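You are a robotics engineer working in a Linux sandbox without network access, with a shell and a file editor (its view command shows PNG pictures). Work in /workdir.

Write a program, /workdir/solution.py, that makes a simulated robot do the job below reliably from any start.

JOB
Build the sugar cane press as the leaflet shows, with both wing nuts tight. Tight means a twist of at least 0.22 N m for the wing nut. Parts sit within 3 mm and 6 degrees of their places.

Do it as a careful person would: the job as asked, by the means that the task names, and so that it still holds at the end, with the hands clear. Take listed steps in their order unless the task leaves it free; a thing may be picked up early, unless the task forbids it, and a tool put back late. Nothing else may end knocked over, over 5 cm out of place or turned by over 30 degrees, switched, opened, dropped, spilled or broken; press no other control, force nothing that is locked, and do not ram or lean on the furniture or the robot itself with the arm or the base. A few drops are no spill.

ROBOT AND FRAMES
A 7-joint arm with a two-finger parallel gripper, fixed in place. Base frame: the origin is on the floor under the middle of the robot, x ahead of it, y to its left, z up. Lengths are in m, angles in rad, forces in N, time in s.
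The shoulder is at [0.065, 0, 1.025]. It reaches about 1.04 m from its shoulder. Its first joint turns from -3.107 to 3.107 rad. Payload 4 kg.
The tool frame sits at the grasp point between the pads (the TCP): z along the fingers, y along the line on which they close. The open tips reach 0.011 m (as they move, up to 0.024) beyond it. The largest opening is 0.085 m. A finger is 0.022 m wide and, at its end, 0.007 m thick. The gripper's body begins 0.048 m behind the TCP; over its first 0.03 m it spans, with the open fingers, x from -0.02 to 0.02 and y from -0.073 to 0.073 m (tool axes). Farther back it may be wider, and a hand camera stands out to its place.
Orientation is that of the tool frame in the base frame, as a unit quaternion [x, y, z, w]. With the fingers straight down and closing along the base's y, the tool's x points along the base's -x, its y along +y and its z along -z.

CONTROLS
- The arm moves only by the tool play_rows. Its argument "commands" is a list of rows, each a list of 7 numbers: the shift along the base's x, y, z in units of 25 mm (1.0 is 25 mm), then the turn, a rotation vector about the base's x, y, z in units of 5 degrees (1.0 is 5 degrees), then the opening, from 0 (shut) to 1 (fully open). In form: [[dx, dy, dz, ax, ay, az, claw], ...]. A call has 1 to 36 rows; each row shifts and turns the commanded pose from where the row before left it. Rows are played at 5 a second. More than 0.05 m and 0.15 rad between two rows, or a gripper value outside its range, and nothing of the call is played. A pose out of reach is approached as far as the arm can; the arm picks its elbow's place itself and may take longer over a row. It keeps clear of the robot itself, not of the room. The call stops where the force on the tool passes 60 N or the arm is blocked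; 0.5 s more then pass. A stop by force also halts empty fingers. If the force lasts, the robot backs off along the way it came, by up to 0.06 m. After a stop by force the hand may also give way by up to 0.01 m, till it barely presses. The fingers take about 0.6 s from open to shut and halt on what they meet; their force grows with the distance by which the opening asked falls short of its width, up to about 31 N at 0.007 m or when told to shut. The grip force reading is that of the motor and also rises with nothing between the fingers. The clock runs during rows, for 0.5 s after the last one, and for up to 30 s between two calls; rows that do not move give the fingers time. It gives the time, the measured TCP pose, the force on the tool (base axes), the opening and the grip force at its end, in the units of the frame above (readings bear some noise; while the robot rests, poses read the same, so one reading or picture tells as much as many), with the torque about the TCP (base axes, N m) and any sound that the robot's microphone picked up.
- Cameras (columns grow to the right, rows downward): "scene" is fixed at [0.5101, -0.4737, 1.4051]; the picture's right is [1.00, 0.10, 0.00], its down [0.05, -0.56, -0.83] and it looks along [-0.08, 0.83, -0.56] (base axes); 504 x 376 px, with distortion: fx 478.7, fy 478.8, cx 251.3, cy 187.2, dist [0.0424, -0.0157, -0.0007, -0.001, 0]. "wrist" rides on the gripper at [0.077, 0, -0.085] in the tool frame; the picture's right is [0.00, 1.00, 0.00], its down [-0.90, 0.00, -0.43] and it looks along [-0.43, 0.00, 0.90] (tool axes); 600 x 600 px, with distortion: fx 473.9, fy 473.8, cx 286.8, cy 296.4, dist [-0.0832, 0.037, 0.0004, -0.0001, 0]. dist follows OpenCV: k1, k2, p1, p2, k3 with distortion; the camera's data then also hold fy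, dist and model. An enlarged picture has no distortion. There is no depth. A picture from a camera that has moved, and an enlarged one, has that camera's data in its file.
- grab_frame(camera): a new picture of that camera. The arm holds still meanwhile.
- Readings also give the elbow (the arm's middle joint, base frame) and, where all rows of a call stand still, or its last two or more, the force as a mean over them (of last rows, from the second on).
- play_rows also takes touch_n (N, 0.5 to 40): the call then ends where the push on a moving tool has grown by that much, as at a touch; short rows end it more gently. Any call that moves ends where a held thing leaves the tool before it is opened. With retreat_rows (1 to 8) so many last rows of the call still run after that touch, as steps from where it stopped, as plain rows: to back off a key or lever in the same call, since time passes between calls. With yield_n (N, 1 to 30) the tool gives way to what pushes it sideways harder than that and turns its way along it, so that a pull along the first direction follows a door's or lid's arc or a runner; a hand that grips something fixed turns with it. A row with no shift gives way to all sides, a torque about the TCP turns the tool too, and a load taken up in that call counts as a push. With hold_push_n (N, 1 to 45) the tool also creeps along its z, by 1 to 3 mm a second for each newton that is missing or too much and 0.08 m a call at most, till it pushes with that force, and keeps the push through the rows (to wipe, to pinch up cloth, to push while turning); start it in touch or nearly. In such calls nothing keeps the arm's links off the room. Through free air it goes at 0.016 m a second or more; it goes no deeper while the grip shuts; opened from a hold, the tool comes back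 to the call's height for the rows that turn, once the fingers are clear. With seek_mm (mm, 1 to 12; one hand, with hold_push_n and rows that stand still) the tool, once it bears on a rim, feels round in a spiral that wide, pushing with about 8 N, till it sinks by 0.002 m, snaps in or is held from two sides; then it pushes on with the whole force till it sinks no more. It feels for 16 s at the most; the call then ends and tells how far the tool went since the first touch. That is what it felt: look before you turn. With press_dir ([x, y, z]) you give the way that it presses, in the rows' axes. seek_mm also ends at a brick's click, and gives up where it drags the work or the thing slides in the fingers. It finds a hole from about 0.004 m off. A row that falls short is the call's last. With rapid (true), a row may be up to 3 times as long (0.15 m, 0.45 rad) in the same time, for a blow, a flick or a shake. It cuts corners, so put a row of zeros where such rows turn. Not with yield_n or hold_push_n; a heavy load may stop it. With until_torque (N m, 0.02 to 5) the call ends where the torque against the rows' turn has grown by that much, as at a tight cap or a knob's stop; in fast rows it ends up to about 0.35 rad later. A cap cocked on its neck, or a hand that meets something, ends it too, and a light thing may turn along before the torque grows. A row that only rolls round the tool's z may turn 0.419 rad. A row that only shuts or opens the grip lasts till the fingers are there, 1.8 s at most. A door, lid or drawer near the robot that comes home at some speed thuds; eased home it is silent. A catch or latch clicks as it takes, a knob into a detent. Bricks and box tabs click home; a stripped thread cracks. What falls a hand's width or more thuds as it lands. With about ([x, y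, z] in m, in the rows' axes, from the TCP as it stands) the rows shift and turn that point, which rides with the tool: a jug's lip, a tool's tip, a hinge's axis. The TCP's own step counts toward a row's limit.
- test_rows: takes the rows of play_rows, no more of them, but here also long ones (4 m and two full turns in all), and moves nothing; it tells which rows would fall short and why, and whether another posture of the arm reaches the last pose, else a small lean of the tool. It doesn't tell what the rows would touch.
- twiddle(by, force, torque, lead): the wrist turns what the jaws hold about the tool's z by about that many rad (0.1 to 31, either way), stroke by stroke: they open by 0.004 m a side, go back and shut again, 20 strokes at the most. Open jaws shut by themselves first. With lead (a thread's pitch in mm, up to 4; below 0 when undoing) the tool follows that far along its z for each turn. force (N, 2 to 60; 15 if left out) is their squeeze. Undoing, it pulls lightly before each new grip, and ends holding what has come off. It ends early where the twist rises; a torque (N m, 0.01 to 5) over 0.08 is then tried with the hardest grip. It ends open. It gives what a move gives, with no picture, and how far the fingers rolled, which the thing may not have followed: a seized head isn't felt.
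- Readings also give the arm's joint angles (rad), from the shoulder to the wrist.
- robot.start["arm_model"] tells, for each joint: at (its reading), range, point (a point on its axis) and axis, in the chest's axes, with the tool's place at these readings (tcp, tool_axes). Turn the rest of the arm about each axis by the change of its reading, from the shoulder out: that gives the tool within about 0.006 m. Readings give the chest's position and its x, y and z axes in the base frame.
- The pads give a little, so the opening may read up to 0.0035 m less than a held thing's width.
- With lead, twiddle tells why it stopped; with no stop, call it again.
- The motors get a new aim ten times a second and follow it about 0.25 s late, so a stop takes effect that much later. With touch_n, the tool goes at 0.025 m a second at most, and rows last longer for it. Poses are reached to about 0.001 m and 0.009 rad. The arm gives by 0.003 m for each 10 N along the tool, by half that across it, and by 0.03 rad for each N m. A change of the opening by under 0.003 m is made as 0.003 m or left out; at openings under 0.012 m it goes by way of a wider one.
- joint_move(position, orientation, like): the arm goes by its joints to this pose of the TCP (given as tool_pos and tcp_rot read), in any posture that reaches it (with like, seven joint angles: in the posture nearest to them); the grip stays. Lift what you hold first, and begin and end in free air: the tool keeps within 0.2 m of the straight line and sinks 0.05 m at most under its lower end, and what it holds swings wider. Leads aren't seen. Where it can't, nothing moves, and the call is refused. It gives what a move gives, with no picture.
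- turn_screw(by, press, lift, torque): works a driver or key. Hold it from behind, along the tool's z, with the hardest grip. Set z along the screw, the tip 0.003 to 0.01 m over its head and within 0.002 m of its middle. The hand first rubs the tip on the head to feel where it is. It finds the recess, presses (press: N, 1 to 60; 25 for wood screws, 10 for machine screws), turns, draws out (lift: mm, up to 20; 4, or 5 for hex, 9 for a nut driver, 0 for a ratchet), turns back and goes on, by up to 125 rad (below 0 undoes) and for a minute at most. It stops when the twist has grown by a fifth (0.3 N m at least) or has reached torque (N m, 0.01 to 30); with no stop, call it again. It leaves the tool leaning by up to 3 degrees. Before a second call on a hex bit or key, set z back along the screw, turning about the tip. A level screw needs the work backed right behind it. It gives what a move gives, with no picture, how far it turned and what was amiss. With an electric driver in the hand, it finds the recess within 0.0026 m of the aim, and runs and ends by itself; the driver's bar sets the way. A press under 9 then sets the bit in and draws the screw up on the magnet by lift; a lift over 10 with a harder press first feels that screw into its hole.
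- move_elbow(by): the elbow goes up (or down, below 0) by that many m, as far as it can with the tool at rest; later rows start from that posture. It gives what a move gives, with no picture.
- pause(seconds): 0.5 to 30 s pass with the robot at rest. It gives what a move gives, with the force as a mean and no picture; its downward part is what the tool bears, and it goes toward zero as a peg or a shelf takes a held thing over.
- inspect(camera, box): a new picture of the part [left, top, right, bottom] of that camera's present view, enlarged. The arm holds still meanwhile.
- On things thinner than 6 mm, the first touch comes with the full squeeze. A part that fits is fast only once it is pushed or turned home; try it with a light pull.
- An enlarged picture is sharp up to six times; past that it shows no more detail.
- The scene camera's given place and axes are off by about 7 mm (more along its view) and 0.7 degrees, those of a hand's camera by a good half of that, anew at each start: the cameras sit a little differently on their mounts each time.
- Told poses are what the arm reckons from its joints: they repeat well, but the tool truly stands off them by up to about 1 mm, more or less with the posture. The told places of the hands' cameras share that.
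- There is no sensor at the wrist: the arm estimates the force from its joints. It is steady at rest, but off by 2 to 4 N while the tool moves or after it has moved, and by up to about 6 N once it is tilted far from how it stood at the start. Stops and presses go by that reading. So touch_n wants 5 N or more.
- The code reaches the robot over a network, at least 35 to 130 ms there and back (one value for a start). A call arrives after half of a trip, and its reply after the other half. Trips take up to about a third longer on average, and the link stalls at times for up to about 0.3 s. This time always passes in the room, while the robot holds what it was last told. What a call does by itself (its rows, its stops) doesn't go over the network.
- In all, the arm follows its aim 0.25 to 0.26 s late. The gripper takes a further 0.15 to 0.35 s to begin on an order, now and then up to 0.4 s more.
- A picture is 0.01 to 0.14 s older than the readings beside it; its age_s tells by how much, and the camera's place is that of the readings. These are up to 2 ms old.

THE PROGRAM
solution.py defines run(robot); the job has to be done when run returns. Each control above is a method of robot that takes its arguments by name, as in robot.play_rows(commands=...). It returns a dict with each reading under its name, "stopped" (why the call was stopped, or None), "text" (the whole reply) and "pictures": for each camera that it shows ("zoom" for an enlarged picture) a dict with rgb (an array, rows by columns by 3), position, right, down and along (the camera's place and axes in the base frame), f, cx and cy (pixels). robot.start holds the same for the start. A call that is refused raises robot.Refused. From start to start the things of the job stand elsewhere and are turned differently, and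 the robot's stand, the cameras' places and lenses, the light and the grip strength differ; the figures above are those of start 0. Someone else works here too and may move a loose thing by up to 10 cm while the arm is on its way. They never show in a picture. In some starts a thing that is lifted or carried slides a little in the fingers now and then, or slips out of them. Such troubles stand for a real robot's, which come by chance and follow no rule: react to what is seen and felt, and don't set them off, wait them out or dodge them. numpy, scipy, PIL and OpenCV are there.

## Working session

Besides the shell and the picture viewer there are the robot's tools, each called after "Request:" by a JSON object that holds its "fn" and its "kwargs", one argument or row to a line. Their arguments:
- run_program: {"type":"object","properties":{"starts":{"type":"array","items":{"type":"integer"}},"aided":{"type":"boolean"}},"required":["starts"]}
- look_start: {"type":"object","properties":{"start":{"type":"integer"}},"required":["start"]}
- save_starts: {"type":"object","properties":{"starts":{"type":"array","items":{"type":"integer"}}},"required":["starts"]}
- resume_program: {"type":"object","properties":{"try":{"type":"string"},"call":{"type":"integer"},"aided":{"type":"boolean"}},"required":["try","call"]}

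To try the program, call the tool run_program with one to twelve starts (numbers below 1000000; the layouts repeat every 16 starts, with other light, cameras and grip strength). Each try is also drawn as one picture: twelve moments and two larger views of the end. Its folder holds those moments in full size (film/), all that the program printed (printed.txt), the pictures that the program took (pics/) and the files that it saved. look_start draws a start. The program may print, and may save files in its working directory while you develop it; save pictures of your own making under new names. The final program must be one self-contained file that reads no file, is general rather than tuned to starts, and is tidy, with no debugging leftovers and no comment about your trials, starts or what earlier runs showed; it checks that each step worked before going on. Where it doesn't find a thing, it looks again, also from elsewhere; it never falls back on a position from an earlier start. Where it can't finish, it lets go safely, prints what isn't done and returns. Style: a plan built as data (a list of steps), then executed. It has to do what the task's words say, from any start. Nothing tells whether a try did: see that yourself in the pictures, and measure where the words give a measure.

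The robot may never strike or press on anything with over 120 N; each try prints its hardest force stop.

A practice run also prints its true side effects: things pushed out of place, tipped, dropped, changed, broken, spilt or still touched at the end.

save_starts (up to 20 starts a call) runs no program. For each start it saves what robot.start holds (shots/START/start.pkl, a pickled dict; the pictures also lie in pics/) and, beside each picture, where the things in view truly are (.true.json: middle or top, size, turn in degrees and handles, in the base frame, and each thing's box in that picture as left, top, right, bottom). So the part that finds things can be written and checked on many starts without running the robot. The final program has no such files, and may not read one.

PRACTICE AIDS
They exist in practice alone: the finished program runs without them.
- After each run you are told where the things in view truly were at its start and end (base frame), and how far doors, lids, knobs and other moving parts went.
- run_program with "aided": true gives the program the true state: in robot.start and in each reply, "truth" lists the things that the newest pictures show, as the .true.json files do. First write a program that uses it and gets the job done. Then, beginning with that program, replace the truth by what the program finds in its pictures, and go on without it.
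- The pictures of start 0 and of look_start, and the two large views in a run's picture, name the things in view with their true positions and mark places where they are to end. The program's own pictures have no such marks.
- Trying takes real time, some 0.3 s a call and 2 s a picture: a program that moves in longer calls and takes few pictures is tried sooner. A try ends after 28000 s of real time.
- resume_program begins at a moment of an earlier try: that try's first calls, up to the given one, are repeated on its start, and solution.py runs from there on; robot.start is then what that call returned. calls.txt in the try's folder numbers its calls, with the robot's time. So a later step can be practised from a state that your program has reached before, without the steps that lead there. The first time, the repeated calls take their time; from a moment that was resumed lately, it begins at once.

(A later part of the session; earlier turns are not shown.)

Request:
{"fn": "run_program", "kwargs": {
  "starts": [75,77,78,79,80,81,82,83,84,88,89,92]
}}

```text
start 75: the program ran to its end; ended at 1404 s after 1037 calls; force stops 0; side effects: none; picture: runs/071_start75/film.png
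truly, at the start (base frame, m): red press base middle [0.4, 0.361, 0.817], turned -44.0 degrees; brass bush middle [0.149, 0.696, 0.762], turned -171.0 degrees; brass bush middle [0.192, 0.534, 0.762], turned 78.0 degrees; fluted roller middle [0.068, 0.413, 0.816], turned -107.0 degrees; iron gear middle [0.606, 0.14, 0.758], turned -158.0 degrees; brass bush middle [0.136, 0.439, 0.762], turned 120.0 degrees; brass bush middle [0.143, 0.625, 0.762], turned 118.0 degrees; fluted roller middle [-0.111, 0.592, 0.761], turned 46.0 degrees; iron gear middle [0.51, 0.113, 0.758], turned -24.0 degrees; brass bush middle [0.29, 0.586, 0.762], turned 51.0 degrees; brass bush middle [0.23, 0.684, 0.762], turned 77.0 degrees; fluted roller middle [0.382, 0.549, 0.773], turned -71.0 degrees; iron gear middle [0.681, 0.02, 0.754], turned 72.0 degrees; red top plate middle [0.649, 0.23, 0.766], turned -44.0 degrees; turning bar middle [0.295, 0.254, 0.787], turned -44.0 degrees; wing nut middle [0.56, -0.017, 0.76], turned 96.0 degrees
truly, at the end (base frame, m): red press base middle [0.4, 0.361, 0.817], turned -44.0 degrees; iron gear middle [0.373, 0.379, 0.882], turned 145.0 degrees; fluted roller middle [0.418, 0.336, 0.84], turned -32.0 degrees; iron gear middle [0.418, 0.379, 0.882], turned 47.0 degrees; fluted roller middle [0.374, 0.379, 0.84], turned -34.0 degrees; iron gear middle [0.419, 0.336, 0.882], turned -123.0 degrees; red top plate middle [0.407, 0.369, 0.862], turned -45.0 degrees; turning bar middle [0.418, 0.379, 0.923], turned -44.0 degrees; wing nut middle [0.472, 0.304, 0.879], turned 94.0 degrees; wing nut middle [0.341, 0.433, 0.879], turned 104.0 degrees; green work board middle [0.375, 0.336, 0.756], turned -44.0 degrees; bar rest middle [0.298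, 0.257, 0.762], turned -44.0 degrees; cane press leaflet middle [0.464, 0.736, 0.873], turned -51.0 degrees
To fit the turning bar: the bar is not in the fingers.
The press is built.

start 77: the program ran to its end; ended at 1337 s after 1224 calls; force stops 0; side effects: none; picture: runs/071_start77/film.png
truly, at the start (base frame, m): red press base middle [0.553, 0.074, 0.817], turned -4.0 degrees; brass bush middle [0.632, 0.19, 0.762], turned 61.0 degrees; brass bush middle [0.337, 0.169, 0.762], turned -108.0 degrees; fluted roller middle [0.489, 0.343, 0.816], turned 70.0 degrees; iron gear middle [0.454, -0.16, 0.758], turned -169.0 degrees; brass bush middle [0.615, 0.463, 0.753], turned 161.0 degrees; brass bush middle [0.363, 0.415, 0.762], turned -74.0 degrees; fluted roller middle [0.515, 0.281, 0.816], turned 92.0 degrees; iron gear middle [0.407, -0.365, 0.758], turned -58.0 degrees; brass bush middle [0.63, 0.384, 0.762], turned 31.0 degrees; brass bush middle [0.612, 0.247, 0.762], turned 7.0 degrees; fluted roller middle [0.56, 0.22, 0.818], turned -90.0 degrees; iron gear middle [0.404, -0.234, 0.758], turned -25.0 degrees; red top plate middle [0.615, -0.25, 0.766], turned -90.0 degrees; turning bar middle [0.385, 0.02, 0.787], turned -90.0 degrees; wing nut middle [0.678, -0.095, 0.75], turned -39.0 degrees
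truly, at the end (base frame, m): red press base middle [0.554, 0.074, 0.817], turned -4.0 degrees; fluted roller middle [0.585, 0.065, 0.84], turned 6.0 degrees; iron gear middle [0.557, 0.099, 0.882], turned -95.0 degrees; fluted roller middle [0.522, 0.071, 0.84], turned 97.0 degrees; iron gear middle [0.586, 0.066, 0.882], turned -83.0 degrees; fluted roller middle [0.557, 0.099, 0.84], turned -94.0 degrees; iron gear middle [0.523, 0.071, 0.882], turned 7.0 degrees; red top plate middle [0.555, 0.083, 0.862], turned -4.0 degrees; turning bar middle [0.557, 0.099, 0.923], turned -4.0 degrees; wing nut middle [0.463, 0.091, 0.879], turned -42.0 degrees; wing nut middle [0.646, 0.078, 0.879], turned 142.0 degrees; green work board middle [0.5, 0.02, 0.756], turned -90.0 degrees; bar rest middle [0.389, 0.02, 0.762], turned -90.0 degrees; cane press leaflet middle [0.84, 0.262, 0.873], turned -98.0 degrees
To fit the lower right bush: the bush is not in the fingers.
The press is built.

start 78: the program ran to its end; ended at 1244 s after 945 calls; force stops 0; side effects: none; picture: runs/071_start78/film.png
truly, at the start (base frame, m): red press base middle [0.485, -0.08, 0.817], turned -90.0 degrees; brass bush middle [0.335, 0.257, 0.762], turned 176.0 degrees; brass bush middle [0.592, 0.025, 0.762], turned 108.0 degrees; fluted roller middle [0.293, 0.108, 0.816], turned -160.0 degrees; iron gear middle [0.474, -0.297, 0.758], turned -90.0 degrees; brass bush middle [0.426, 0.4, 0.75], turned -137.0 degrees; brass bush middle [0.29, 0.201, 0.762], turned 125.0 degrees; fluted roller middle [0.423, 0.292, 0.816], turned -168.0 degrees; iron gear middle [0.432, -0.36, 0.758], turned 87.0 degrees; brass bush middle [0.556, 0.197, 0.762], turned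 99.0 degrees; brass bush middle [0.51, 0.275, 0.762], turned -90.0 degrees; fluted roller middle [0.606, 0.112, 0.816], turned 136.0 degrees; iron gear middle [0.329, -0.291, 0.758], turned 7.0 degrees; red top plate middle [0.565, -0.35, 0.766], turned -90.0 degrees; turning bar middle [0.335, -0.08, 0.787], turned -90.0 degrees; wing nut middle [0.32, -0.364, 0.76], turned -50.0 degrees
truly, at the end (base frame, m): red press base middle [0.484, -0.08, 0.817], turned -90.0 degrees; fluted roller middle [0.479, -0.048, 0.84], turned -170.0 degrees; iron gear middle [0.511, -0.081, 0.882], turned -90.0 degrees; fluted roller middle [0.48, -0.112, 0.84], turned 100.0 degrees; iron gear middle [0.48, -0.112, 0.882], turned -169.0 degrees; iron gear middle [0.479, -0.048, 0.882], turned 12.0 degrees; red top plate middle [0.495, -0.08, 0.862], turned -90.0 degrees; turning bar middle [0.511, -0.08, 0.923], turned -90.0 degrees; wing nut middle [0.494, 0.012, 0.879], turned 61.0 degrees; wing nut middle [0.494, -0.172, 0.879], turned -126.0 degrees; green work board middle [0.45, -0.08, 0.756], turned -90.0 degrees; bar rest middle [0.339, -0.08, 0.762], turned -90.0 degrees
To fit the upper right bush: the bush is not in the fingers.
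The press is built.

start 79: the program ran to its end; ended at 1156 s after 877 calls; force stops 0; side effects: none; picture: runs/071_start79/film.png
truly, at the start (base frame, m): red press base middle [0.366, 0.39, 0.817], turned -45.0 degrees; brass bush middle [0.153, 0.602, 0.762], turned -134.0 degrees; brass bush middle [0.002, 0.499, 0.762], turned -8.0 degrees; fluted roller middle [0.077, 0.529, 0.773], turned 42.0 degrees; iron gear middle [0.424, 0.499, 0.758], turned -50.0 degrees; brass bush middle [0.15, 0.301, 0.753], turned 11.0 degrees; brass bush middle [0.12, 0.716, 0.762], turned -168.0 degrees; fluted roller middle [0.052, 0.617, 0.816], turned -19.0 degrees; iron gear middle [0.504, 0.423, 0.758], turned -60.0 degrees; brass bush middle [0.208, 0.68, 0.762], turned 11.0 degrees; brass bush middle [0.134, 0.66, 0.762], turned -45.0 degrees; fluted roller middle [0.279, 0.64, 0.816], turned 103.0 degrees; iron gear middle [0.521, 0.13, 0.758], turned -101.0 degrees; red top plate middle [0.612, 0.254, 0.766], turned -45.0 degrees; turning bar middle [0.211, 0.458, 0.787], turned 42.0 degrees; wing nut middle [0.682, 0.082, 0.751], turned -103.0 degrees
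truly, at the end (base frame, m): red press base middle [0.366, 0.39, 0.817], turned -45.0 degrees; fluted roller middle [0.385, 0.364, 0.84], turned -34.0 degrees; iron gear middle [0.385, 0.408, 0.882], turned -45.0 degrees; fluted roller middle [0.341, 0.408, 0.84], turned -33.0 degrees; iron gear middle [0.34, 0.408, 0.882], turned -125.0 degrees; iron gear middle [0.385, 0.364, 0.882], turned -34.0 degrees; red top plate middle [0.374, 0.397, 0.862], turned -45.0 degrees; turning bar middle [0.385, 0.408, 0.923], turned 134.0 degrees; wing nut middle [0.309, 0.463, 0.879], turned -85.0 degrees; wing nut middle [0.438, 0.331, 0.879], turned 96.0 degrees; green work board middle [0.341, 0.365, 0.756], turned -45.0 degrees; bar rest middle [0.262, 0.288, 0.762], turned -45.0 degrees; cane press leaflet middle [0.412, 0.753, 0.873], turned -53.0 degrees
The press is built.

start 80: the program ran to its end; ended at 1242 s after 921 calls; force stops 0; side effects: none; picture: runs/071_start80/film.png
truly, at the start (base frame, m): red press base middle [0.524, 0.402, 0.817], turned 48.0 degrees; brass bush middle [0.332, 0.282, 0.762], turned 78.0 degrees; brass bush middle [0.189, 0.421, 0.762], turned -93.0 degrees; fluted roller middle [0.42, 0.485, 0.816], turned -53.0 degrees; iron gear middle [0.622, 0.109, 0.758], turned -36.0 degrees; brass bush middle [0.133, 0.46, 0.753], turned -37.0 degrees; brass bush middle [0.348, 0.458, 0.762], turned 68.0 degrees; fluted roller middle [0.144, 0.701, 0.816], turned 113.0 degrees; iron gear middle [0.479, 0.148, 0.758], turned -176.0 degrees; brass bush middle [0.344, 0.689, 0.762], turned -135.0 degrees; brass bush middle [0.325, 0.638, 0.762], turned -142.0 degrees; fluted roller middle [0.254, 0.696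, 0.816], turned -87.0 degrees; iron gear middle [0.557, 0.222, 0.758], turned 59.0 degrees; red top plate middle [0.718, 0.293, 0.766], turned -45.0 degrees; turning bar middle [0.364, 0.322, 0.787], turned -45.0 degrees; wing nut middle [0.535, 0.097, 0.76], turned 89.0 degrees
truly, at the end (base frame, m): red press base middle [0.524, 0.402, 0.817], turned 48.0 degrees; fluted roller middle [0.504, 0.419, 0.84], turned -42.0 degrees; iron gear middle [0.548, 0.421, 0.882], turned -30.0 degrees; fluted roller middle [0.548, 0.421, 0.84], turned 59.0 degrees; iron gear middle [0.508, 0.374, 0.882], turned -119.0 degrees; fluted roller middle [0.507, 0.374, 0.84], turned -121.0 degrees; iron gear middle [0.504, 0.418, 0.882], turned 139.0 degrees; red top plate middle [0.516, 0.408, 0.862], turned 49.0 degrees; turning bar middle [0.504, 0.419, 0.923], turned -132.0 degrees; wing nut middle [0.577, 0.477, 0.879], turned -168.0 degrees; wing nut middle [0.455, 0.34, 0.879], turned -168.0 degrees; green work board middle [0.445, 0.403, 0.756], turned -45.0 degrees; bar rest middle [0.367, 0.324, 0.762], turned -45.0 degrees
The press is built.

start 81: the program ran to its end; ended at 1385 s after 1060 calls; force stops 0; side effects: none; picture: runs/071_start81/film.png
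truly, at the start (base frame, m): red press base middle [0.435, 0.463, 0.817], turned -45.0 degrees; brass bush middle [0.38, 0.638, 0.762], turned 31.0 degrees; brass bush middle [0.025, 0.569, 0.753], turned 81.0 degrees; fluted roller middle [0.168, 0.486, 0.816], turned 37.0 degrees; iron gear middle [0.484, 0.261, 0.758], turned -67.0 degrees; brass bush middle [0.054, 0.666, 0.762], turned -4.0 degrees; brass bush middle [0.185, 0.665, 0.762], turned 50.0 degrees; fluted roller middle [0.301, 0.458, 0.773], turned -132.0 degrees; iron gear middle [0.559, 0.529, 0.758], turned -22.0 degrees; brass bush middle [0.26, 0.776, 0.762], turned -76.0 degrees; brass bush middle [0.262, 0.673, 0.762], turned 160.0 degrees; fluted roller middle [0.203, 0.732, 0.816], turned 173.0 degrees; iron gear middle [0.657, 0.244, 0.758], turned 56.0 degrees; red top plate middle [0.682, 0.329, 0.766], turned -45.0 degrees; turning bar middle [0.329, 0.357, 0.787], turned -45.0 degrees; wing nut middle [0.605, 0.081, 0.76], turned -92.0 degrees
truly, at the end (base frame, m): red press base middle [0.435, 0.464, 0.817], turned -45.0 degrees; iron gear middle [0.409, 0.483, 0.882], turned -123.0 degrees; fluted roller middle [0.453, 0.437, 0.84], turned -125.0 degrees; iron gear middle [0.454, 0.482, 0.882], turned -45.0 degrees; fluted roller middle [0.409, 0.482, 0.84], turned 146.0 degrees; iron gear middle [0.454, 0.437, 0.882], turned 146.0 degrees; red top plate middle [0.443, 0.47, 0.862], turned -45.0 degrees; turning bar middle [0.454, 0.482, 0.923], turned -45.0 degrees; wing nut middle [0.507, 0.406, 0.879], turned 102.0 degrees; wing nut middle [0.377, 0.536, 0.879], turned 92.0 degrees; green work board middle [0.41, 0.439, 0.756], turned -45.0 degrees; bar rest middle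 [0.332, 0.36, 0.762], turned -45.0 degrees; cane press leaflet middle [0.438, 0.858, 0.873], turned -48.0 degrees
To fit the lower left bush: the bush is not in the fingers.
To fit the upper back bush: the bush is not where it was seen.
The press is built.

start 82: the program ran to its end; ended at 1364 s after 1077 calls; force stops 0; side effects: none; picture: runs/071_start82/film.png
truly, at the start (base frame, m): red press base middle [0.446, 0.387, 0.817], turned -46.0 degrees; brass bush middle [0.086, 0.506, 0.762], turned -18.0 degrees; brass bush middle [0.072, 0.562, 0.762], turned 129.0 degrees; fluted roller middle [0.159, 0.545, 0.816], turned 13.0 degrees; iron gear middle [0.34, 0.195, 0.757], turned 35.0 degrees; brass bush middle [0.133, 0.647, 0.762], turned 134.0 degrees; brass bush middle [0.428, 0.559, 0.762], turned 63.0 degrees; fluted roller middle [0.109, 0.427, 0.804], turned 97.0 degrees; iron gear middle [0.501, 0.06, 0.758], turned -151.0 degrees; brass bush middle [0.393, 0.615, 0.762], turned 96.0 degrees; brass bush middle [0.23, 0.697, 0.762], turned -92.0 degrees; fluted roller middle [0.336, 0.655, 0.816], turned 25.0 degrees; iron gear middle [0.597, 0.013, 0.758], turned -32.0 degrees; red top plate middle [0.691, 0.248, 0.766], turned -46.0 degrees; turning bar middle [0.338, 0.282, 0.787], turned -46.0 degrees; wing nut middle [0.506, 0.201, 0.76], turned 131.0 degrees
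truly, at the end (base frame, m): red press base middle [0.445, 0.386, 0.817], turned -46.0 degrees; fluted roller middle [0.42, 0.405, 0.84], turned -34.0 degrees; iron gear middle [0.463, 0.36, 0.882], turned 145.0 degrees; fluted roller middle [0.463, 0.36, 0.84], turned 146.0 degrees; iron gear middle [0.464, 0.404, 0.882], turned -137.0 degrees; iron gear middle [0.42, 0.406, 0.882], turned -35.0 degrees; red top plate middle [0.452, 0.394, 0.862], turned -46.0 degrees; turning bar middle [0.464, 0.404, 0.923], turned -46.0 degrees; wing nut middle [0.516, 0.327, 0.879], turned 105.0 degrees; wing nut middle [0.388, 0.459, 0.879], turned 106.0 degrees; green work board middle [0.42, 0.362, 0.756], turned -46.0 degrees; bar rest middle [0.34, 0.285, 0.762], turned -46.0 degrees; cane press leaflet middle [0.492, 0.782, 0.873], turned -44.0 degrees
To put on the left wing nut: the nut is not in the fingers.
To fit the right gear: the gear is not in the fingers.
The press is built.

start 83: the program ran to its end; ended at 1193 s after 969 calls; force stops 0; side effects: none; picture: runs/071_start83/film.png
truly, at the start (base frame, m): red press base middle [0.4, 0.357, 0.817], turned -45.0 degrees; brass bush middle [-0.002, 0.525, 0.762], turned -54.0 degrees; brass bush middle [0.077, 0.588, 0.762], turned -28.0 degrees; fluted roller middle [0.171, 0.569, 0.816], turned -12.0 degrees; iron gear middle [0.664, 0.025, 0.758], turned -129.0 degrees; brass bush middle [0.104, 0.644, 0.762], turned 134.0 degrees; brass bush middle [0.103, 0.534, 0.762], turned 117.0 degrees; fluted roller middle [0.422, 0.515, 0.816], turned 125.0 degrees; iron gear middle [0.416, 0.072, 0.758], turned 167.0 degrees; brass bush middle [0.25, 0.559, 0.762], turned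 -49.0 degrees; brass bush middle [0.201, 0.655, 0.762], turned -148.0 degrees; fluted roller middle [0.327, 0.556, 0.816], turned -155.0 degrees; iron gear middle [0.538, 0.054, 0.758], turned 68.0 degrees; red top plate middle [0.647, 0.223, 0.766], turned -45.0 degrees; turning bar middle [0.293, 0.251, 0.787], turned -45.0 degrees; wing nut middle [0.567, 0.374, 0.76], turned 37.0 degrees
truly, at the end (base frame, m): red press base middle [0.399, 0.356, 0.817], turned -45.0 degrees; fluted roller middle [0.416, 0.33, 0.84], turned -33.0 degrees; iron gear middle [0.416, 0.329, 0.882], turned -33.0 degrees; iron gear middle [0.417, 0.374, 0.882], turned 134.0 degrees; fluted roller middle [0.373, 0.374, 0.84], turned 146.0 degrees; iron gear middle [0.373, 0.375, 0.882], turned 56.0 degrees; red top plate middle [0.405, 0.363, 0.862], turned -45.0 degrees; turning bar middle [0.417, 0.374, 0.923], turned -44.0 degrees; wing nut middle [0.471, 0.298, 0.879], turned 97.0 degrees; wing nut middle [0.341, 0.429, 0.879], turned 98.0 degrees; green work board middle [0.374, 0.332, 0.756], turned -45.0 degrees; bar rest middle [0.296, 0.253, 0.762], turned -45.0 degrees
To put on the left wing nut: what looked like a nut is none.
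The press is built.

start 84: the program ran to its end; ended at 1240 s after 1065 calls; force stops 0; side effects: none; picture: runs/071_start84/film.png
truly, at the start (base frame, m): red press base middle [0.367, 0.46, 0.817], turned -52.0 degrees; brass bush middle [0.146, 0.378, 0.753], turned 148.0 degrees; brass bush middle [0.189, 0.792, 0.762], turned -38.0 degrees; fluted roller middle [0.024, 0.575, 0.816], turned -100.0 degrees; iron gear middle [0.579, 0.209, 0.758], turned -86.0 degrees; brass bush middle [0.194, 0.554, 0.762], turned -40.0 degrees; brass bush middle [0.008, 0.707, 0.75], turned 19.0 degrees; fluted roller middle [0.417, 0.595, 0.816], turned 138.0 degrees; iron gear middle [0.513, 0.053, 0.758], turned -121.0 degrees; brass bush middle [0.229, 0.661, 0.762], turned -113.0 degrees; brass bush middle [0.242, 0.752, 0.762], turned -32.0 degrees; fluted roller middle [0.304, 0.649, 0.816], turned 135.0 degrees; iron gear middle [0.659, 0.105, 0.758], turned -119.0 degrees; red top plate middle [0.646, 0.283, 0.766], turned -46.0 degrees; turning bar middle [0.293, 0.32, 0.787], turned -46.0 degrees; wing nut middle [0.457, 0.142, 0.76], turned 4.0 degrees
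truly, at the end (base frame, m): red press base middle [0.366, 0.46, 0.817], turned -52.0 degrees; fluted roller middle [0.382, 0.433, 0.84], turned -132.0 degrees; iron gear middle [0.387, 0.476, 0.882], turned -52.0 degrees; iron gear middle [0.382, 0.433, 0.882], turned -40.0 degrees; fluted roller middle [0.344, 0.481, 0.84], turned 139.0 degrees; iron gear middle [0.344, 0.482, 0.882], turned -131.0 degrees; red top plate middle [0.375, 0.467, 0.862], turned -52.0 degrees; turning bar middle [0.387, 0.476, 0.923], turned -52.0 degrees; wing nut middle [0.431, 0.394, 0.879], turned -89.0 degrees; wing nut middle [0.318, 0.539, 0.879], turned 96.0 degrees; green work board middle [0.376, 0.399, 0.756], turned -46.0 degrees; bar rest middle [0.296, 0.323, 0.762], turned -46.0 degrees; cane press leaflet middle [0.463, 0.822, 0.873], turned -52.0 degrees
To fit the lower right bush: the bush is not where it was seen.
The press is built.

start 88: the program ran to its end; ended at 1460 s after 1052 calls; force stops 0; side effects: none; picture: runs/071_start88/film.png
truly, at the start (base frame, m): red press base middle [0.539, 0.082, 0.817], turned -81.0 degrees; brass bush middle [0.343, 0.544, 0.75], turned -105.0 degrees; brass bush middle [0.285, 0.438, 0.762], turned -24.0 degrees; fluted roller middle [0.271, 0.299, 0.804], turned 0.0 degrees; iron gear middle [0.376, -0.306, 0.758], turned 136.0 degrees; brass bush middle [0.397, 0.475, 0.762], turned -139.0 degrees; brass bush middle [0.463, 0.476, 0.762], turned 17.0 degrees; fluted roller middle [0.493, 0.357, 0.816], turned -77.0 degrees; iron gear middle [0.441, -0.095, 0.758], turned -9.0 degrees; brass bush middle [0.582, 0.265, 0.762], turned -38.0 degrees; brass bush middle [0.537, 0.424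, 0.762], turned 0.0 degrees; fluted roller middle [0.581, 0.337, 0.816], turned 138.0 degrees; iron gear middle [0.314, -0.208, 0.758], turned -90.0 degrees; red top plate middle [0.565, -0.2, 0.766], turned -90.0 degrees; turning bar middle [0.335, 0.07, 0.787], turned -90.0 degrees; wing nut middle [0.294, -0.127, 0.76], turned -106.0 degrees
truly, at the end (base frame, m): red press base middle [0.539, 0.083, 0.817], turned -81.0 degrees; fluted roller middle [0.539, 0.051, 0.84], turned -68.0 degrees; iron gear middle [0.539, 0.051, 0.882], turned -159.0 degrees; fluted roller middle [0.529, 0.112, 0.84], turned -72.0 degrees; iron gear middle [0.564, 0.087, 0.882], turned 9.0 degrees; iron gear middle [0.528, 0.112, 0.882], turned -69.0 degrees; red top plate middle [0.55, 0.084, 0.862], turned -81.0 degrees; turning bar middle [0.565, 0.086, 0.923], turned -80.0 degrees; wing nut middle [0.564, -0.007, 0.879], turned 66.0 degrees; wing nut middle [0.534, 0.175, 0.879], turned 66.0 degrees; green work board middle [0.45, 0.07, 0.756], turned -90.0 degrees; bar rest middle [0.339, 0.07, 0.762], turned -90.0 degrees; cane press leaflet middle [0.813, 0.299, 0.873], turned -82.0 degrees
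To fit the upper right bush: the bush is not in the fingers.
To put on the left wing nut: the nut won't stand upright.
The press is built.

start 89: the program ran to its end; ended at 1826 s after 1413 calls; force stops 0; side effects: none; picture: runs/071_start89/film.png
truly, at the start (base frame, m): red press base middle [0.329, 0.428, 0.817], turned -45.0 degrees; brass bush middle [-0.073, 0.547, 0.762], turned 110.0 degrees; brass bush middle [-0.033, 0.65, 0.762], turned 92.0 degrees; fluted roller middle [0.215, 0.5, 0.8], turned -143.0 degrees; iron gear middle [0.484, 0.142, 0.758], turned 138.0 degrees; brass bush middle [0.137, 0.781, 0.762], turned -108.0 degrees; brass bush middle [0.014, 0.747, 0.753], turned -76.0 degrees; fluted roller middle [0.034, 0.443, 0.816], turned -164.0 degrees; iron gear middle [0.468, 0.293, 0.758], turned 43.0 degrees; brass bush middle [0.203, 0.711, 0.762], turned -101.0 degrees; brass bush middle [0.096, 0.696, 0.762], turned -45.0 degrees; fluted roller middle [0.257, 0.686, 0.773], turned -35.0 degrees; iron gear middle [0.616, 0.118, 0.758], turned 48.0 degrees; red top plate middle [0.576, 0.293, 0.766], turned -45.0 degrees; turning bar middle [0.223, 0.322, 0.787], turned -45.0 degrees; wing nut middle [0.508, 0.048, 0.76], turned -37.0 degrees
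truly, at the end (base frame, m): red press base middle [0.328, 0.427, 0.817], turned -45.0 degrees; fluted roller middle [0.303, 0.446, 0.84], turned 145.0 degrees; iron gear middle [0.347, 0.401, 0.882], turned -124.0 degrees; iron gear middle [0.348, 0.445, 0.882], turned 44.0 degrees; fluted roller middle [0.346, 0.401, 0.84], turned -34.0 degrees; iron gear middle [0.304, 0.445, 0.882], turned 56.0 degrees; red top plate middle [0.336, 0.434, 0.862], turned -45.0 degrees; turning bar middle [0.348, 0.445, 0.923], turned -44.0 degrees; wing nut middle [0.401, 0.369, 0.879], turned 104.0 degrees; wing nut middle [0.271, 0.499, 0.879], turned -81.0 degrees; green work board middle [0.304, 0.403, 0.756], turned -45.0 degrees; bar rest middle [0.225, 0.324, 0.762], turned -45.0 degrees; cane press leaflet middle [0.362, 0.822, 0.873], turned -48.0 degrees
To fit the lower left bush: the bush is not in the fingers.
To fit the upper right bush: the bush is not in the fingers.
To put on the right wing nut: the nut is not in the fingers.
To put on the right wing nut: the nut won't stand upright.
The press is built.

start 92: the program ran to its end; ended at 1254 s after 1273 calls; force stops 0; side effects: none; picture: runs/071_start92/film.png
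truly, at the start (base frame, m): red press base middle [0.35, 0.437, 0.817], turned 154.0 degrees; brass bush middle [0.052, 0.653, 0.762], turned 177.0 degrees; brass bush middle [-0.039, 0.521, 0.762], turned -46.0 degrees; fluted roller middle [0.085, 0.366, 0.804], turned 7.0 degrees; iron gear middle [0.43, 0.245, 0.758], turned 153.0 degrees; brass bush middle [0.077, 0.53, 0.762], turned 54.0 degrees; brass bush middle [-0.006, 0.488, 0.762], turned 127.0 degrees; fluted roller middle [0.144, 0.638, 0.816], turned -72.0 degrees; iron gear middle [0.509, 0.219, 0.758], turned -45.0 degrees; brass bush middle [0.124, 0.75, 0.762], turned -98.0 degrees; brass bush middle [0.236, 0.665, 0.762], turned -164.0 degrees; fluted roller middle [0.205, 0.587, 0.818], turned -45.0 degrees; iron gear middle [0.576, 0.09, 0.758], turned -107.0 degrees; red top plate middle [0.576, 0.293, 0.766], turned -45.0 degrees; turning bar middle [0.223, 0.322, 0.787], turned -45.0 degrees; wing nut middle [0.474, 0.31, 0.76], turned -71.0 degrees
truly, at the end (base frame, m): red press base middle [0.349, 0.437, 0.817], turned 154.0 degrees; fluted roller middle [0.38, 0.429, 0.84], turned -15.0 degrees; iron gear middle [0.338, 0.416, 0.882], turned 154.0 degrees; fluted roller middle [0.324, 0.457, 0.84], turned -15.0 degrees; iron gear middle [0.38, 0.429, 0.882], turned -15.0 degrees; fluted roller middle [0.338, 0.415, 0.84], turned -26.0 degrees; iron gear middle [0.323, 0.457, 0.882], turned -15.0 degrees; red top plate middle [0.344, 0.429, 0.862], turned 154.0 degrees; turning bar middle [0.338, 0.416, 0.923], turned -26.0 degrees; wing nut middle [0.427, 0.387, 0.879], turned 117.0 degrees; wing nut middle [0.262, 0.469, 0.879], turned 116.0 degrees; green work board middle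 [0.304, 0.403, 0.756], turned -45.0 degrees; bar rest middle [0.225, 0.324, 0.762], turned -45.0 degrees
The press is built.
```

```bash
cd /workdir && ls && ls dev src runs | head -120 && wc -l src/* solution.py
```

```text
dev
pics
runs
shots
solution.py
src
src_v0
src_v1
src_v2
src_v3
src_v4
src_v5
src_v6
src_v7
start0
dev:
b1.py
b2.py
board0.py
build.py
c1.py
cam0.pkl
dims.py
dims2.py
drop.py
ed.py
env.py
ev.sh
f1.py
f2.py
f3.py
f4.py
f5.py
f6.py
f7.py
found16.pkl
found17.pkl
found18.pkl
found19.pkl
found20.pkl
found21.pkl
found22.pkl
found23.pkl
found24.pkl
found25.pkl
found26.pkl
found27.pkl
found28.pkl
found29.pkl
found30.pkl
found31.pkl
hand.py
leaf0.py
lib0.py
lib1.py
log.py
mont.py
n1.py
nutstat.py
nutstat2.py
p1.py
p2.py
p3.py
p4.py
p5.py
p6.py
p7.py
prep16.pkl
prep17.pkl
prep18.pkl
prep19.pkl
prep20.pkl
prep21.pkl
prep22.pkl
prep23.pkl
prep24.pkl
prep25.pkl
prep26.pkl
prep27.pkl
prep28.pkl
prep29.pkl
prep30.pkl
prep31.pkl
q1.py
q2.py
q3.py
r1.py
rec.py
recl.py
rv.py
s1.py
s2.py
sel.sh
shapes0.py
solution_before.py
stuck17.pkl
stuck31.pkl
t1.py
t10.py
t2.py
t3.py
t4.py
t5.py
t6.py
t7.py
t8.py
t9.py
tools.py
x1.py
x2.py
x3.py
x4.py
xlib.py

runs:
002_start0
003_start0
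004_start0
005_start0
006_start0
007_start0
009_start0
010_start6
011_start6
012_start6
013_start6
014_start6
015_start6
016_start6
017_start6
018_start6
019_start6
020_start6
021_start16
022_start17
    14 src/00_head.py
   252 src/10_geometry.py
    89 src/20_shapes.py
   201 src/30_vision.py
   160 src/40_arm.py
   100 src/50_bench.py
   285 src/55_grips.py
   497 src/60_scout.py
   219 src/70_handler.py
   309 src/80_builder.py
  2291 solution.py
  4417 total
```

```bash
cd /workdir && cat dev/ev.sh && bash dev/ev.sh 071 | cut -c1-220 | head -150
```

```text
#!/bin/bash
# usage: ev.sh RUN  -> notable events
for d in /workdir/runs/$1_start*; do echo "--- $d"; grep -E "trouble|LOST|BUG|SHORT|NOT ARR|REFIND|SEEK|stop: [a-zA-Z]|DRAG|ROOM|out of reach|sound|heard" $d/log.txt | grep -vE "torque grew|held thing left the tool.* gap (2|3)[0-9]|refused to joint_move|it sank and" | cut -c1-${2:-150}; done
--- /workdir/runs/071_start75
[208s c184]    SHORT [-0.5  0.3  2.6] [ 1.5  0.6  0.   1.6 -0.1  1.2 -0.2]
[209s c185]    SHORT [ 0.1 -0.4 -2.6] [ 1.5  0.6  0.   1.5 -0.1  1.3 -0.2]
[1324s c982]    call play_rows stop: stopped in row 3: the held thing left the tool; the commanded pose is now the measured one F [0.1 0.  2. ] gap 0.
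[1324s c982]    trouble: the bar is not in the fingers
[1324s c982]    LOST gap 0.0 for 18.0
[1337s c992]    REFIND base [ 2.4  2.5 -0. ] yaw -0.3 lean [-0. -0.]
[1361s c1008]    REFIND base [-3.2 -1.1  0. ] yaw 0.5 lean [0. 0.]
[1394s c1028]    SEEK [ -4.1  -4.6 -16.1]
--- /workdir/runs/071_start77
[128s c171]    trouble: the nut is not where it was seen
[135s c178]    trouble: the nut is not where it was seen
[139s c185]    trouble: the nut is not where it was seen
[152s c195]    trouble: the nut is not where it was seen
[325s c383]    trouble: the bush is not in the fingers
[325s c383]    LOST gap 0.0 for 30.0
[639s c717]    SHORT [ 0.7 -0.6 -2.2] [ 0.1  0.5 -0.1  1.6  0.   1.  -0.4]
--- /workdir/runs/071_start78
[104s c95]    trouble: the nut is not where it was seen
[120s c107]    trouble: the nut is not where it was seen
[472s c416]    trouble: the bush is not in the fingers
[472s c416]    LOST gap 10.9 for 20.8
[638s c548]    SEEK [  0.2   1.9 -12.6]
--- /workdir/runs/071_start79
[208s c180]    SHORT [-0.   0.5  2.1] [ 1.2  1.1 -0.1  0.6  0.1  1.5  0.5]
--- /workdir/runs/071_start80
[120s c120]    trouble: the nut is not where it was seen
[139s c143]    trouble: the bush is not where it was seen
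[148s c152]    trouble: the nut is not where it was seen
--- /workdir/runs/071_start81
[152s c130]    call play_rows stop: stopped in row 5: the held thing left the tool; the commanded pose is now the measured one F [0.8 2.6 1. ] gap 0.0
[152s c130]    trouble: the hand was stopped on its way
[152s c130]    trouble: the bush is not in the fingers
[152s c130]    LOST gap 0.0 for 30.0
[493s c438]    trouble: the bush is not where it was seen
[641s c544]    SEEK [  0.1  -3.1 -11.6]
[643s c546]    SHORT [ 0.  -9.2 -8.2] [ 1.   0.8  0.1  1.2 -0.1  1.2  0.2]
[644s c547]    SHORT [ 3.4 -1.9  1.2] [ 1.   0.8  0.1  1.1 -0.1  1.3  0.2]
--- /workdir/runs/071_start82
[89s c81]    trouble: the roller is not where it was seen
[577s c500]    call play_rows stop: stopped in row 7: the held thing left the tool; the commanded pose is now the measured one F [ 3.   4.  -0.5] gap 
[577s c500]    trouble: the hand was stopped on its way
[577s c500]    trouble: the nut is not in the fingers
[577s c500]    LOST gap 0.0 for 11.9
[1244s c958]    call play_rows stop: stopped in row 7: the held thing left the tool; the commanded pose is now the measured one F [ 2.4  0.6 -0.6] gap
[1244s c958]    trouble: the hand was stopped on its way
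[1244s c958]    trouble: the gear is not in the fingers
[1244s c958]    LOST gap 0.0 for 48.1
--- /workdir/runs/071_start83
[104s c115]    trouble: the nut is not where it was seen
[532s c515]    trouble: what looked like a nut is none
--- /workdir/runs/071_start84
[165s c160]    trouble: the bush is not where it was seen
[295s c295]    SHORT [ 0.5 -0.3 -3.4] [ 1.2  1.1  0.2  0.5 -0.2  1.6 -0.3]
[383s c374]    SHORT [ 0.  -0.2 -2.1] [ 1.   0.7  0.   1.3 -0.   1.1 -1.9]
[667s c614]    SHORT [ 0.4  0.6 -1.9] [ 1.9  1.5 -0.9  0.6  1.6  2.  -0.8]
[668s c615]    call play_rows stop:  F [ 2.  -0.4 -0.1] gap 16.4 q3 -0.90 ["out of reach, approached as far as the arm can: row 1 (row 1: the arm woul
[668s c615]    SHORT [ 8.7 -0.4 -5.6] [ 1.9  1.5 -0.9  0.6  1.6  2.  -0.8]
[669s c616]    call play_rows stop:  F [ 2.  -0.4 -0.3] gap 16.4 q3 -0.90 ["out of reach, approached as far as the arm can: row 1 (row 1: the arm woul
[669s c616]    SHORT [ 29.1  -1.5 -19.6] [ 1.9  1.5 -0.9  0.6  1.6  2.  -0.8]
[671s c617]    call play_rows stop:  F [ 0.8 -0.8 -0.1] gap 85.2 q3 -0.88 ["out of reach, approached as far as the arm can: row 3 (row 3: the arm woul
[672s c618]    call play_rows stop:  F [ 0.2 -1.   1. ] gap 85.2 q3 -0.84 ["out of reach, approached as far as the arm can: row 1 (row 1: the arm woul
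[672s c620]    call play_rows stop:  F [-1.  -0.5 -1. ] gap 85.2 q3 -0.83 ["out of reach, approached as far as the arm can: row 1 (row 1: the arm woul
[673s c622]    call play_rows stop:  F [-0.1 -1.5 -1.2] gap 85.2 q3 -0.79 ["out of reach, approached as far as the arm can: row 1 (row 1: the arm woul
[674s c624]    call play_rows stop:  F [ 0.3 -1.3 -1.4] gap 85.2 q3 -0.79 ["out of reach, approached as far as the arm can: row 1 (row 1: the arm woul
[674s c625]    NOT ARRIVED [-35.2 -22.8 -13.6] [ 1.9  1.4 -0.8  0.6  1.5  2.  -0.7]
[682s c650]    call play_rows stop:  F [ 0.3 -1.2 -1.5] gap 85.2 q3 -0.79 ["out of reach, approached as far as the arm can: row 1 (row 1: the arm woul
[683s c652]    call play_rows stop:  F [ 0.3 -1.3 -1.4] gap 85.2 q3 -0.79 ["out of reach, approached as far as the arm can: row 1 (row 1: the arm woul
[684s c654]    call play_rows stop:  F [ 0.4 -1.3 -1.4] gap 85.2 q3 -0.79 ["out of reach, approached as far as the arm can: row 1 (row 1: the arm woul
[685s c656]    call play_rows stop:  F [ 0.3 -1.3 -1.4] gap 85.2 q3 -0.79 ["out of reach, approached as far as the arm can: row 1 (row 1: the arm woul
[686s c658]    call play_rows stop:  F [ 0.3 -1.3 -1.5] gap 85.2 q3 -0.79 ["out of reach, approached as far as the arm can: row 1 (row 1: the arm woul
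[686s c659]    NOT ARRIVED [41.2 -1.6 62.3] [ 1.9  1.4 -0.8  0.6  1.5  2.  -0.7]
[686s c661]    call play_rows stop:  F [ 0.4 -1.2 -1.5] gap 85.2 q3 -0.79 ["out of reach, approached as far as the arm can: row 1 (row 1: the arm woul
[687s c663]    call play_rows stop:  F [ 0.4 -1.2 -1.5] gap 85.2 q3 -0.79 ["out of reach, approached as far as the arm can: row 1 (row 1: the arm woul
[688s c665]    call play_rows stop:  F [ 0.3 -1.3 -1.4] gap 85.2 q3 -0.79 ["out of reach, approached as far as the arm can: row 1 (row 1: the arm woul
[689s c667]    call play_rows stop:  F [ 0.4 -1.3 -1.4] gap 85.2 q3 -0.79 ["out of reach, approached as far as the arm can: row 1 (row 1: the arm woul
[690s c669]    call play_rows stop:  F [ 0.3 -1.4 -1.4] gap 85.2 q3 -0.79 ["out of reach, approached as far as the arm can: row 1 (row 1: the arm woul
[690s c670]    NOT ARRIVED [-41.6   2.2 -62.4] [ 1.9  1.4 -0.8  0.6  1.5  2.  -0.7]
[759s c726]    SHORT [-1.  -0.2 -2. ] [-1.3  1.6 -1.2  2.4 -1.  -0.5 -1.9]
--- /workdir/runs/071_start88
[466s c374]    call play_rows stop: stopped in row 12: the held thing left the tool; the commanded pose is now the measured on F [-0.2  1.7 -0.8] gap 
[466s c374]    trouble: the hand was stopped on its way
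[466s c374]    trouble: the bush is not in the fingers
[466s c374]    LOST gap 0.0 for 20.8
[583s c445]    SEEK [  1.5  -1.3 -11.1]
[586s c447]    SHORT [-1.6 -0.5 -4.5] [ 0.2  0.5  0.1  1.6 -0.   1.  -0.1]
[821s c625]    trouble: the nut won't stand upright
--- /workdir/runs/071_start89
[134s c120]    call play_rows stop: stopped in row 3: the held thing left the tool; the commanded pose is now the measured one F [-1.2 -1.   1.4] gap 
[134s c120]    trouble: the bush is not in the fingers
[134s c120]    LOST gap 0.0 for 30.0
[643s c543]    call play_rows stop: stopped in row 2: the held thing left the tool; the commanded pose is now the measured one F [-0.5  0.5  0.3] gap 
[643s c543]    trouble: the bush is not in the fingers
[643s c543]    LOST gap 0.0 for 30.0
[677s c576]    trouble: the nut is not where it was seen
[863s c714]    trouble: the hand was stopped on its way
[863s c714]    trouble: the nut is not in the fingers
[863s c714]    LOST gap 25.9 for 37.5
[904s c756]    trouble: the nut is not where it was seen
[1150s c940]    trouble: the nut won't stand upright
[1296s c1046]    SHORT [-1.1  1.2 -1.5] [-0.6  1.3 -0.7  1.1 -0.   1.5  0.7]
--- /workdir/runs/071_start92
[484s c591]    SHORT [-0.3  0.  -2.2] [ 0.6  0.7 -0.6  1.5  0.4  1.1  1.3]
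```

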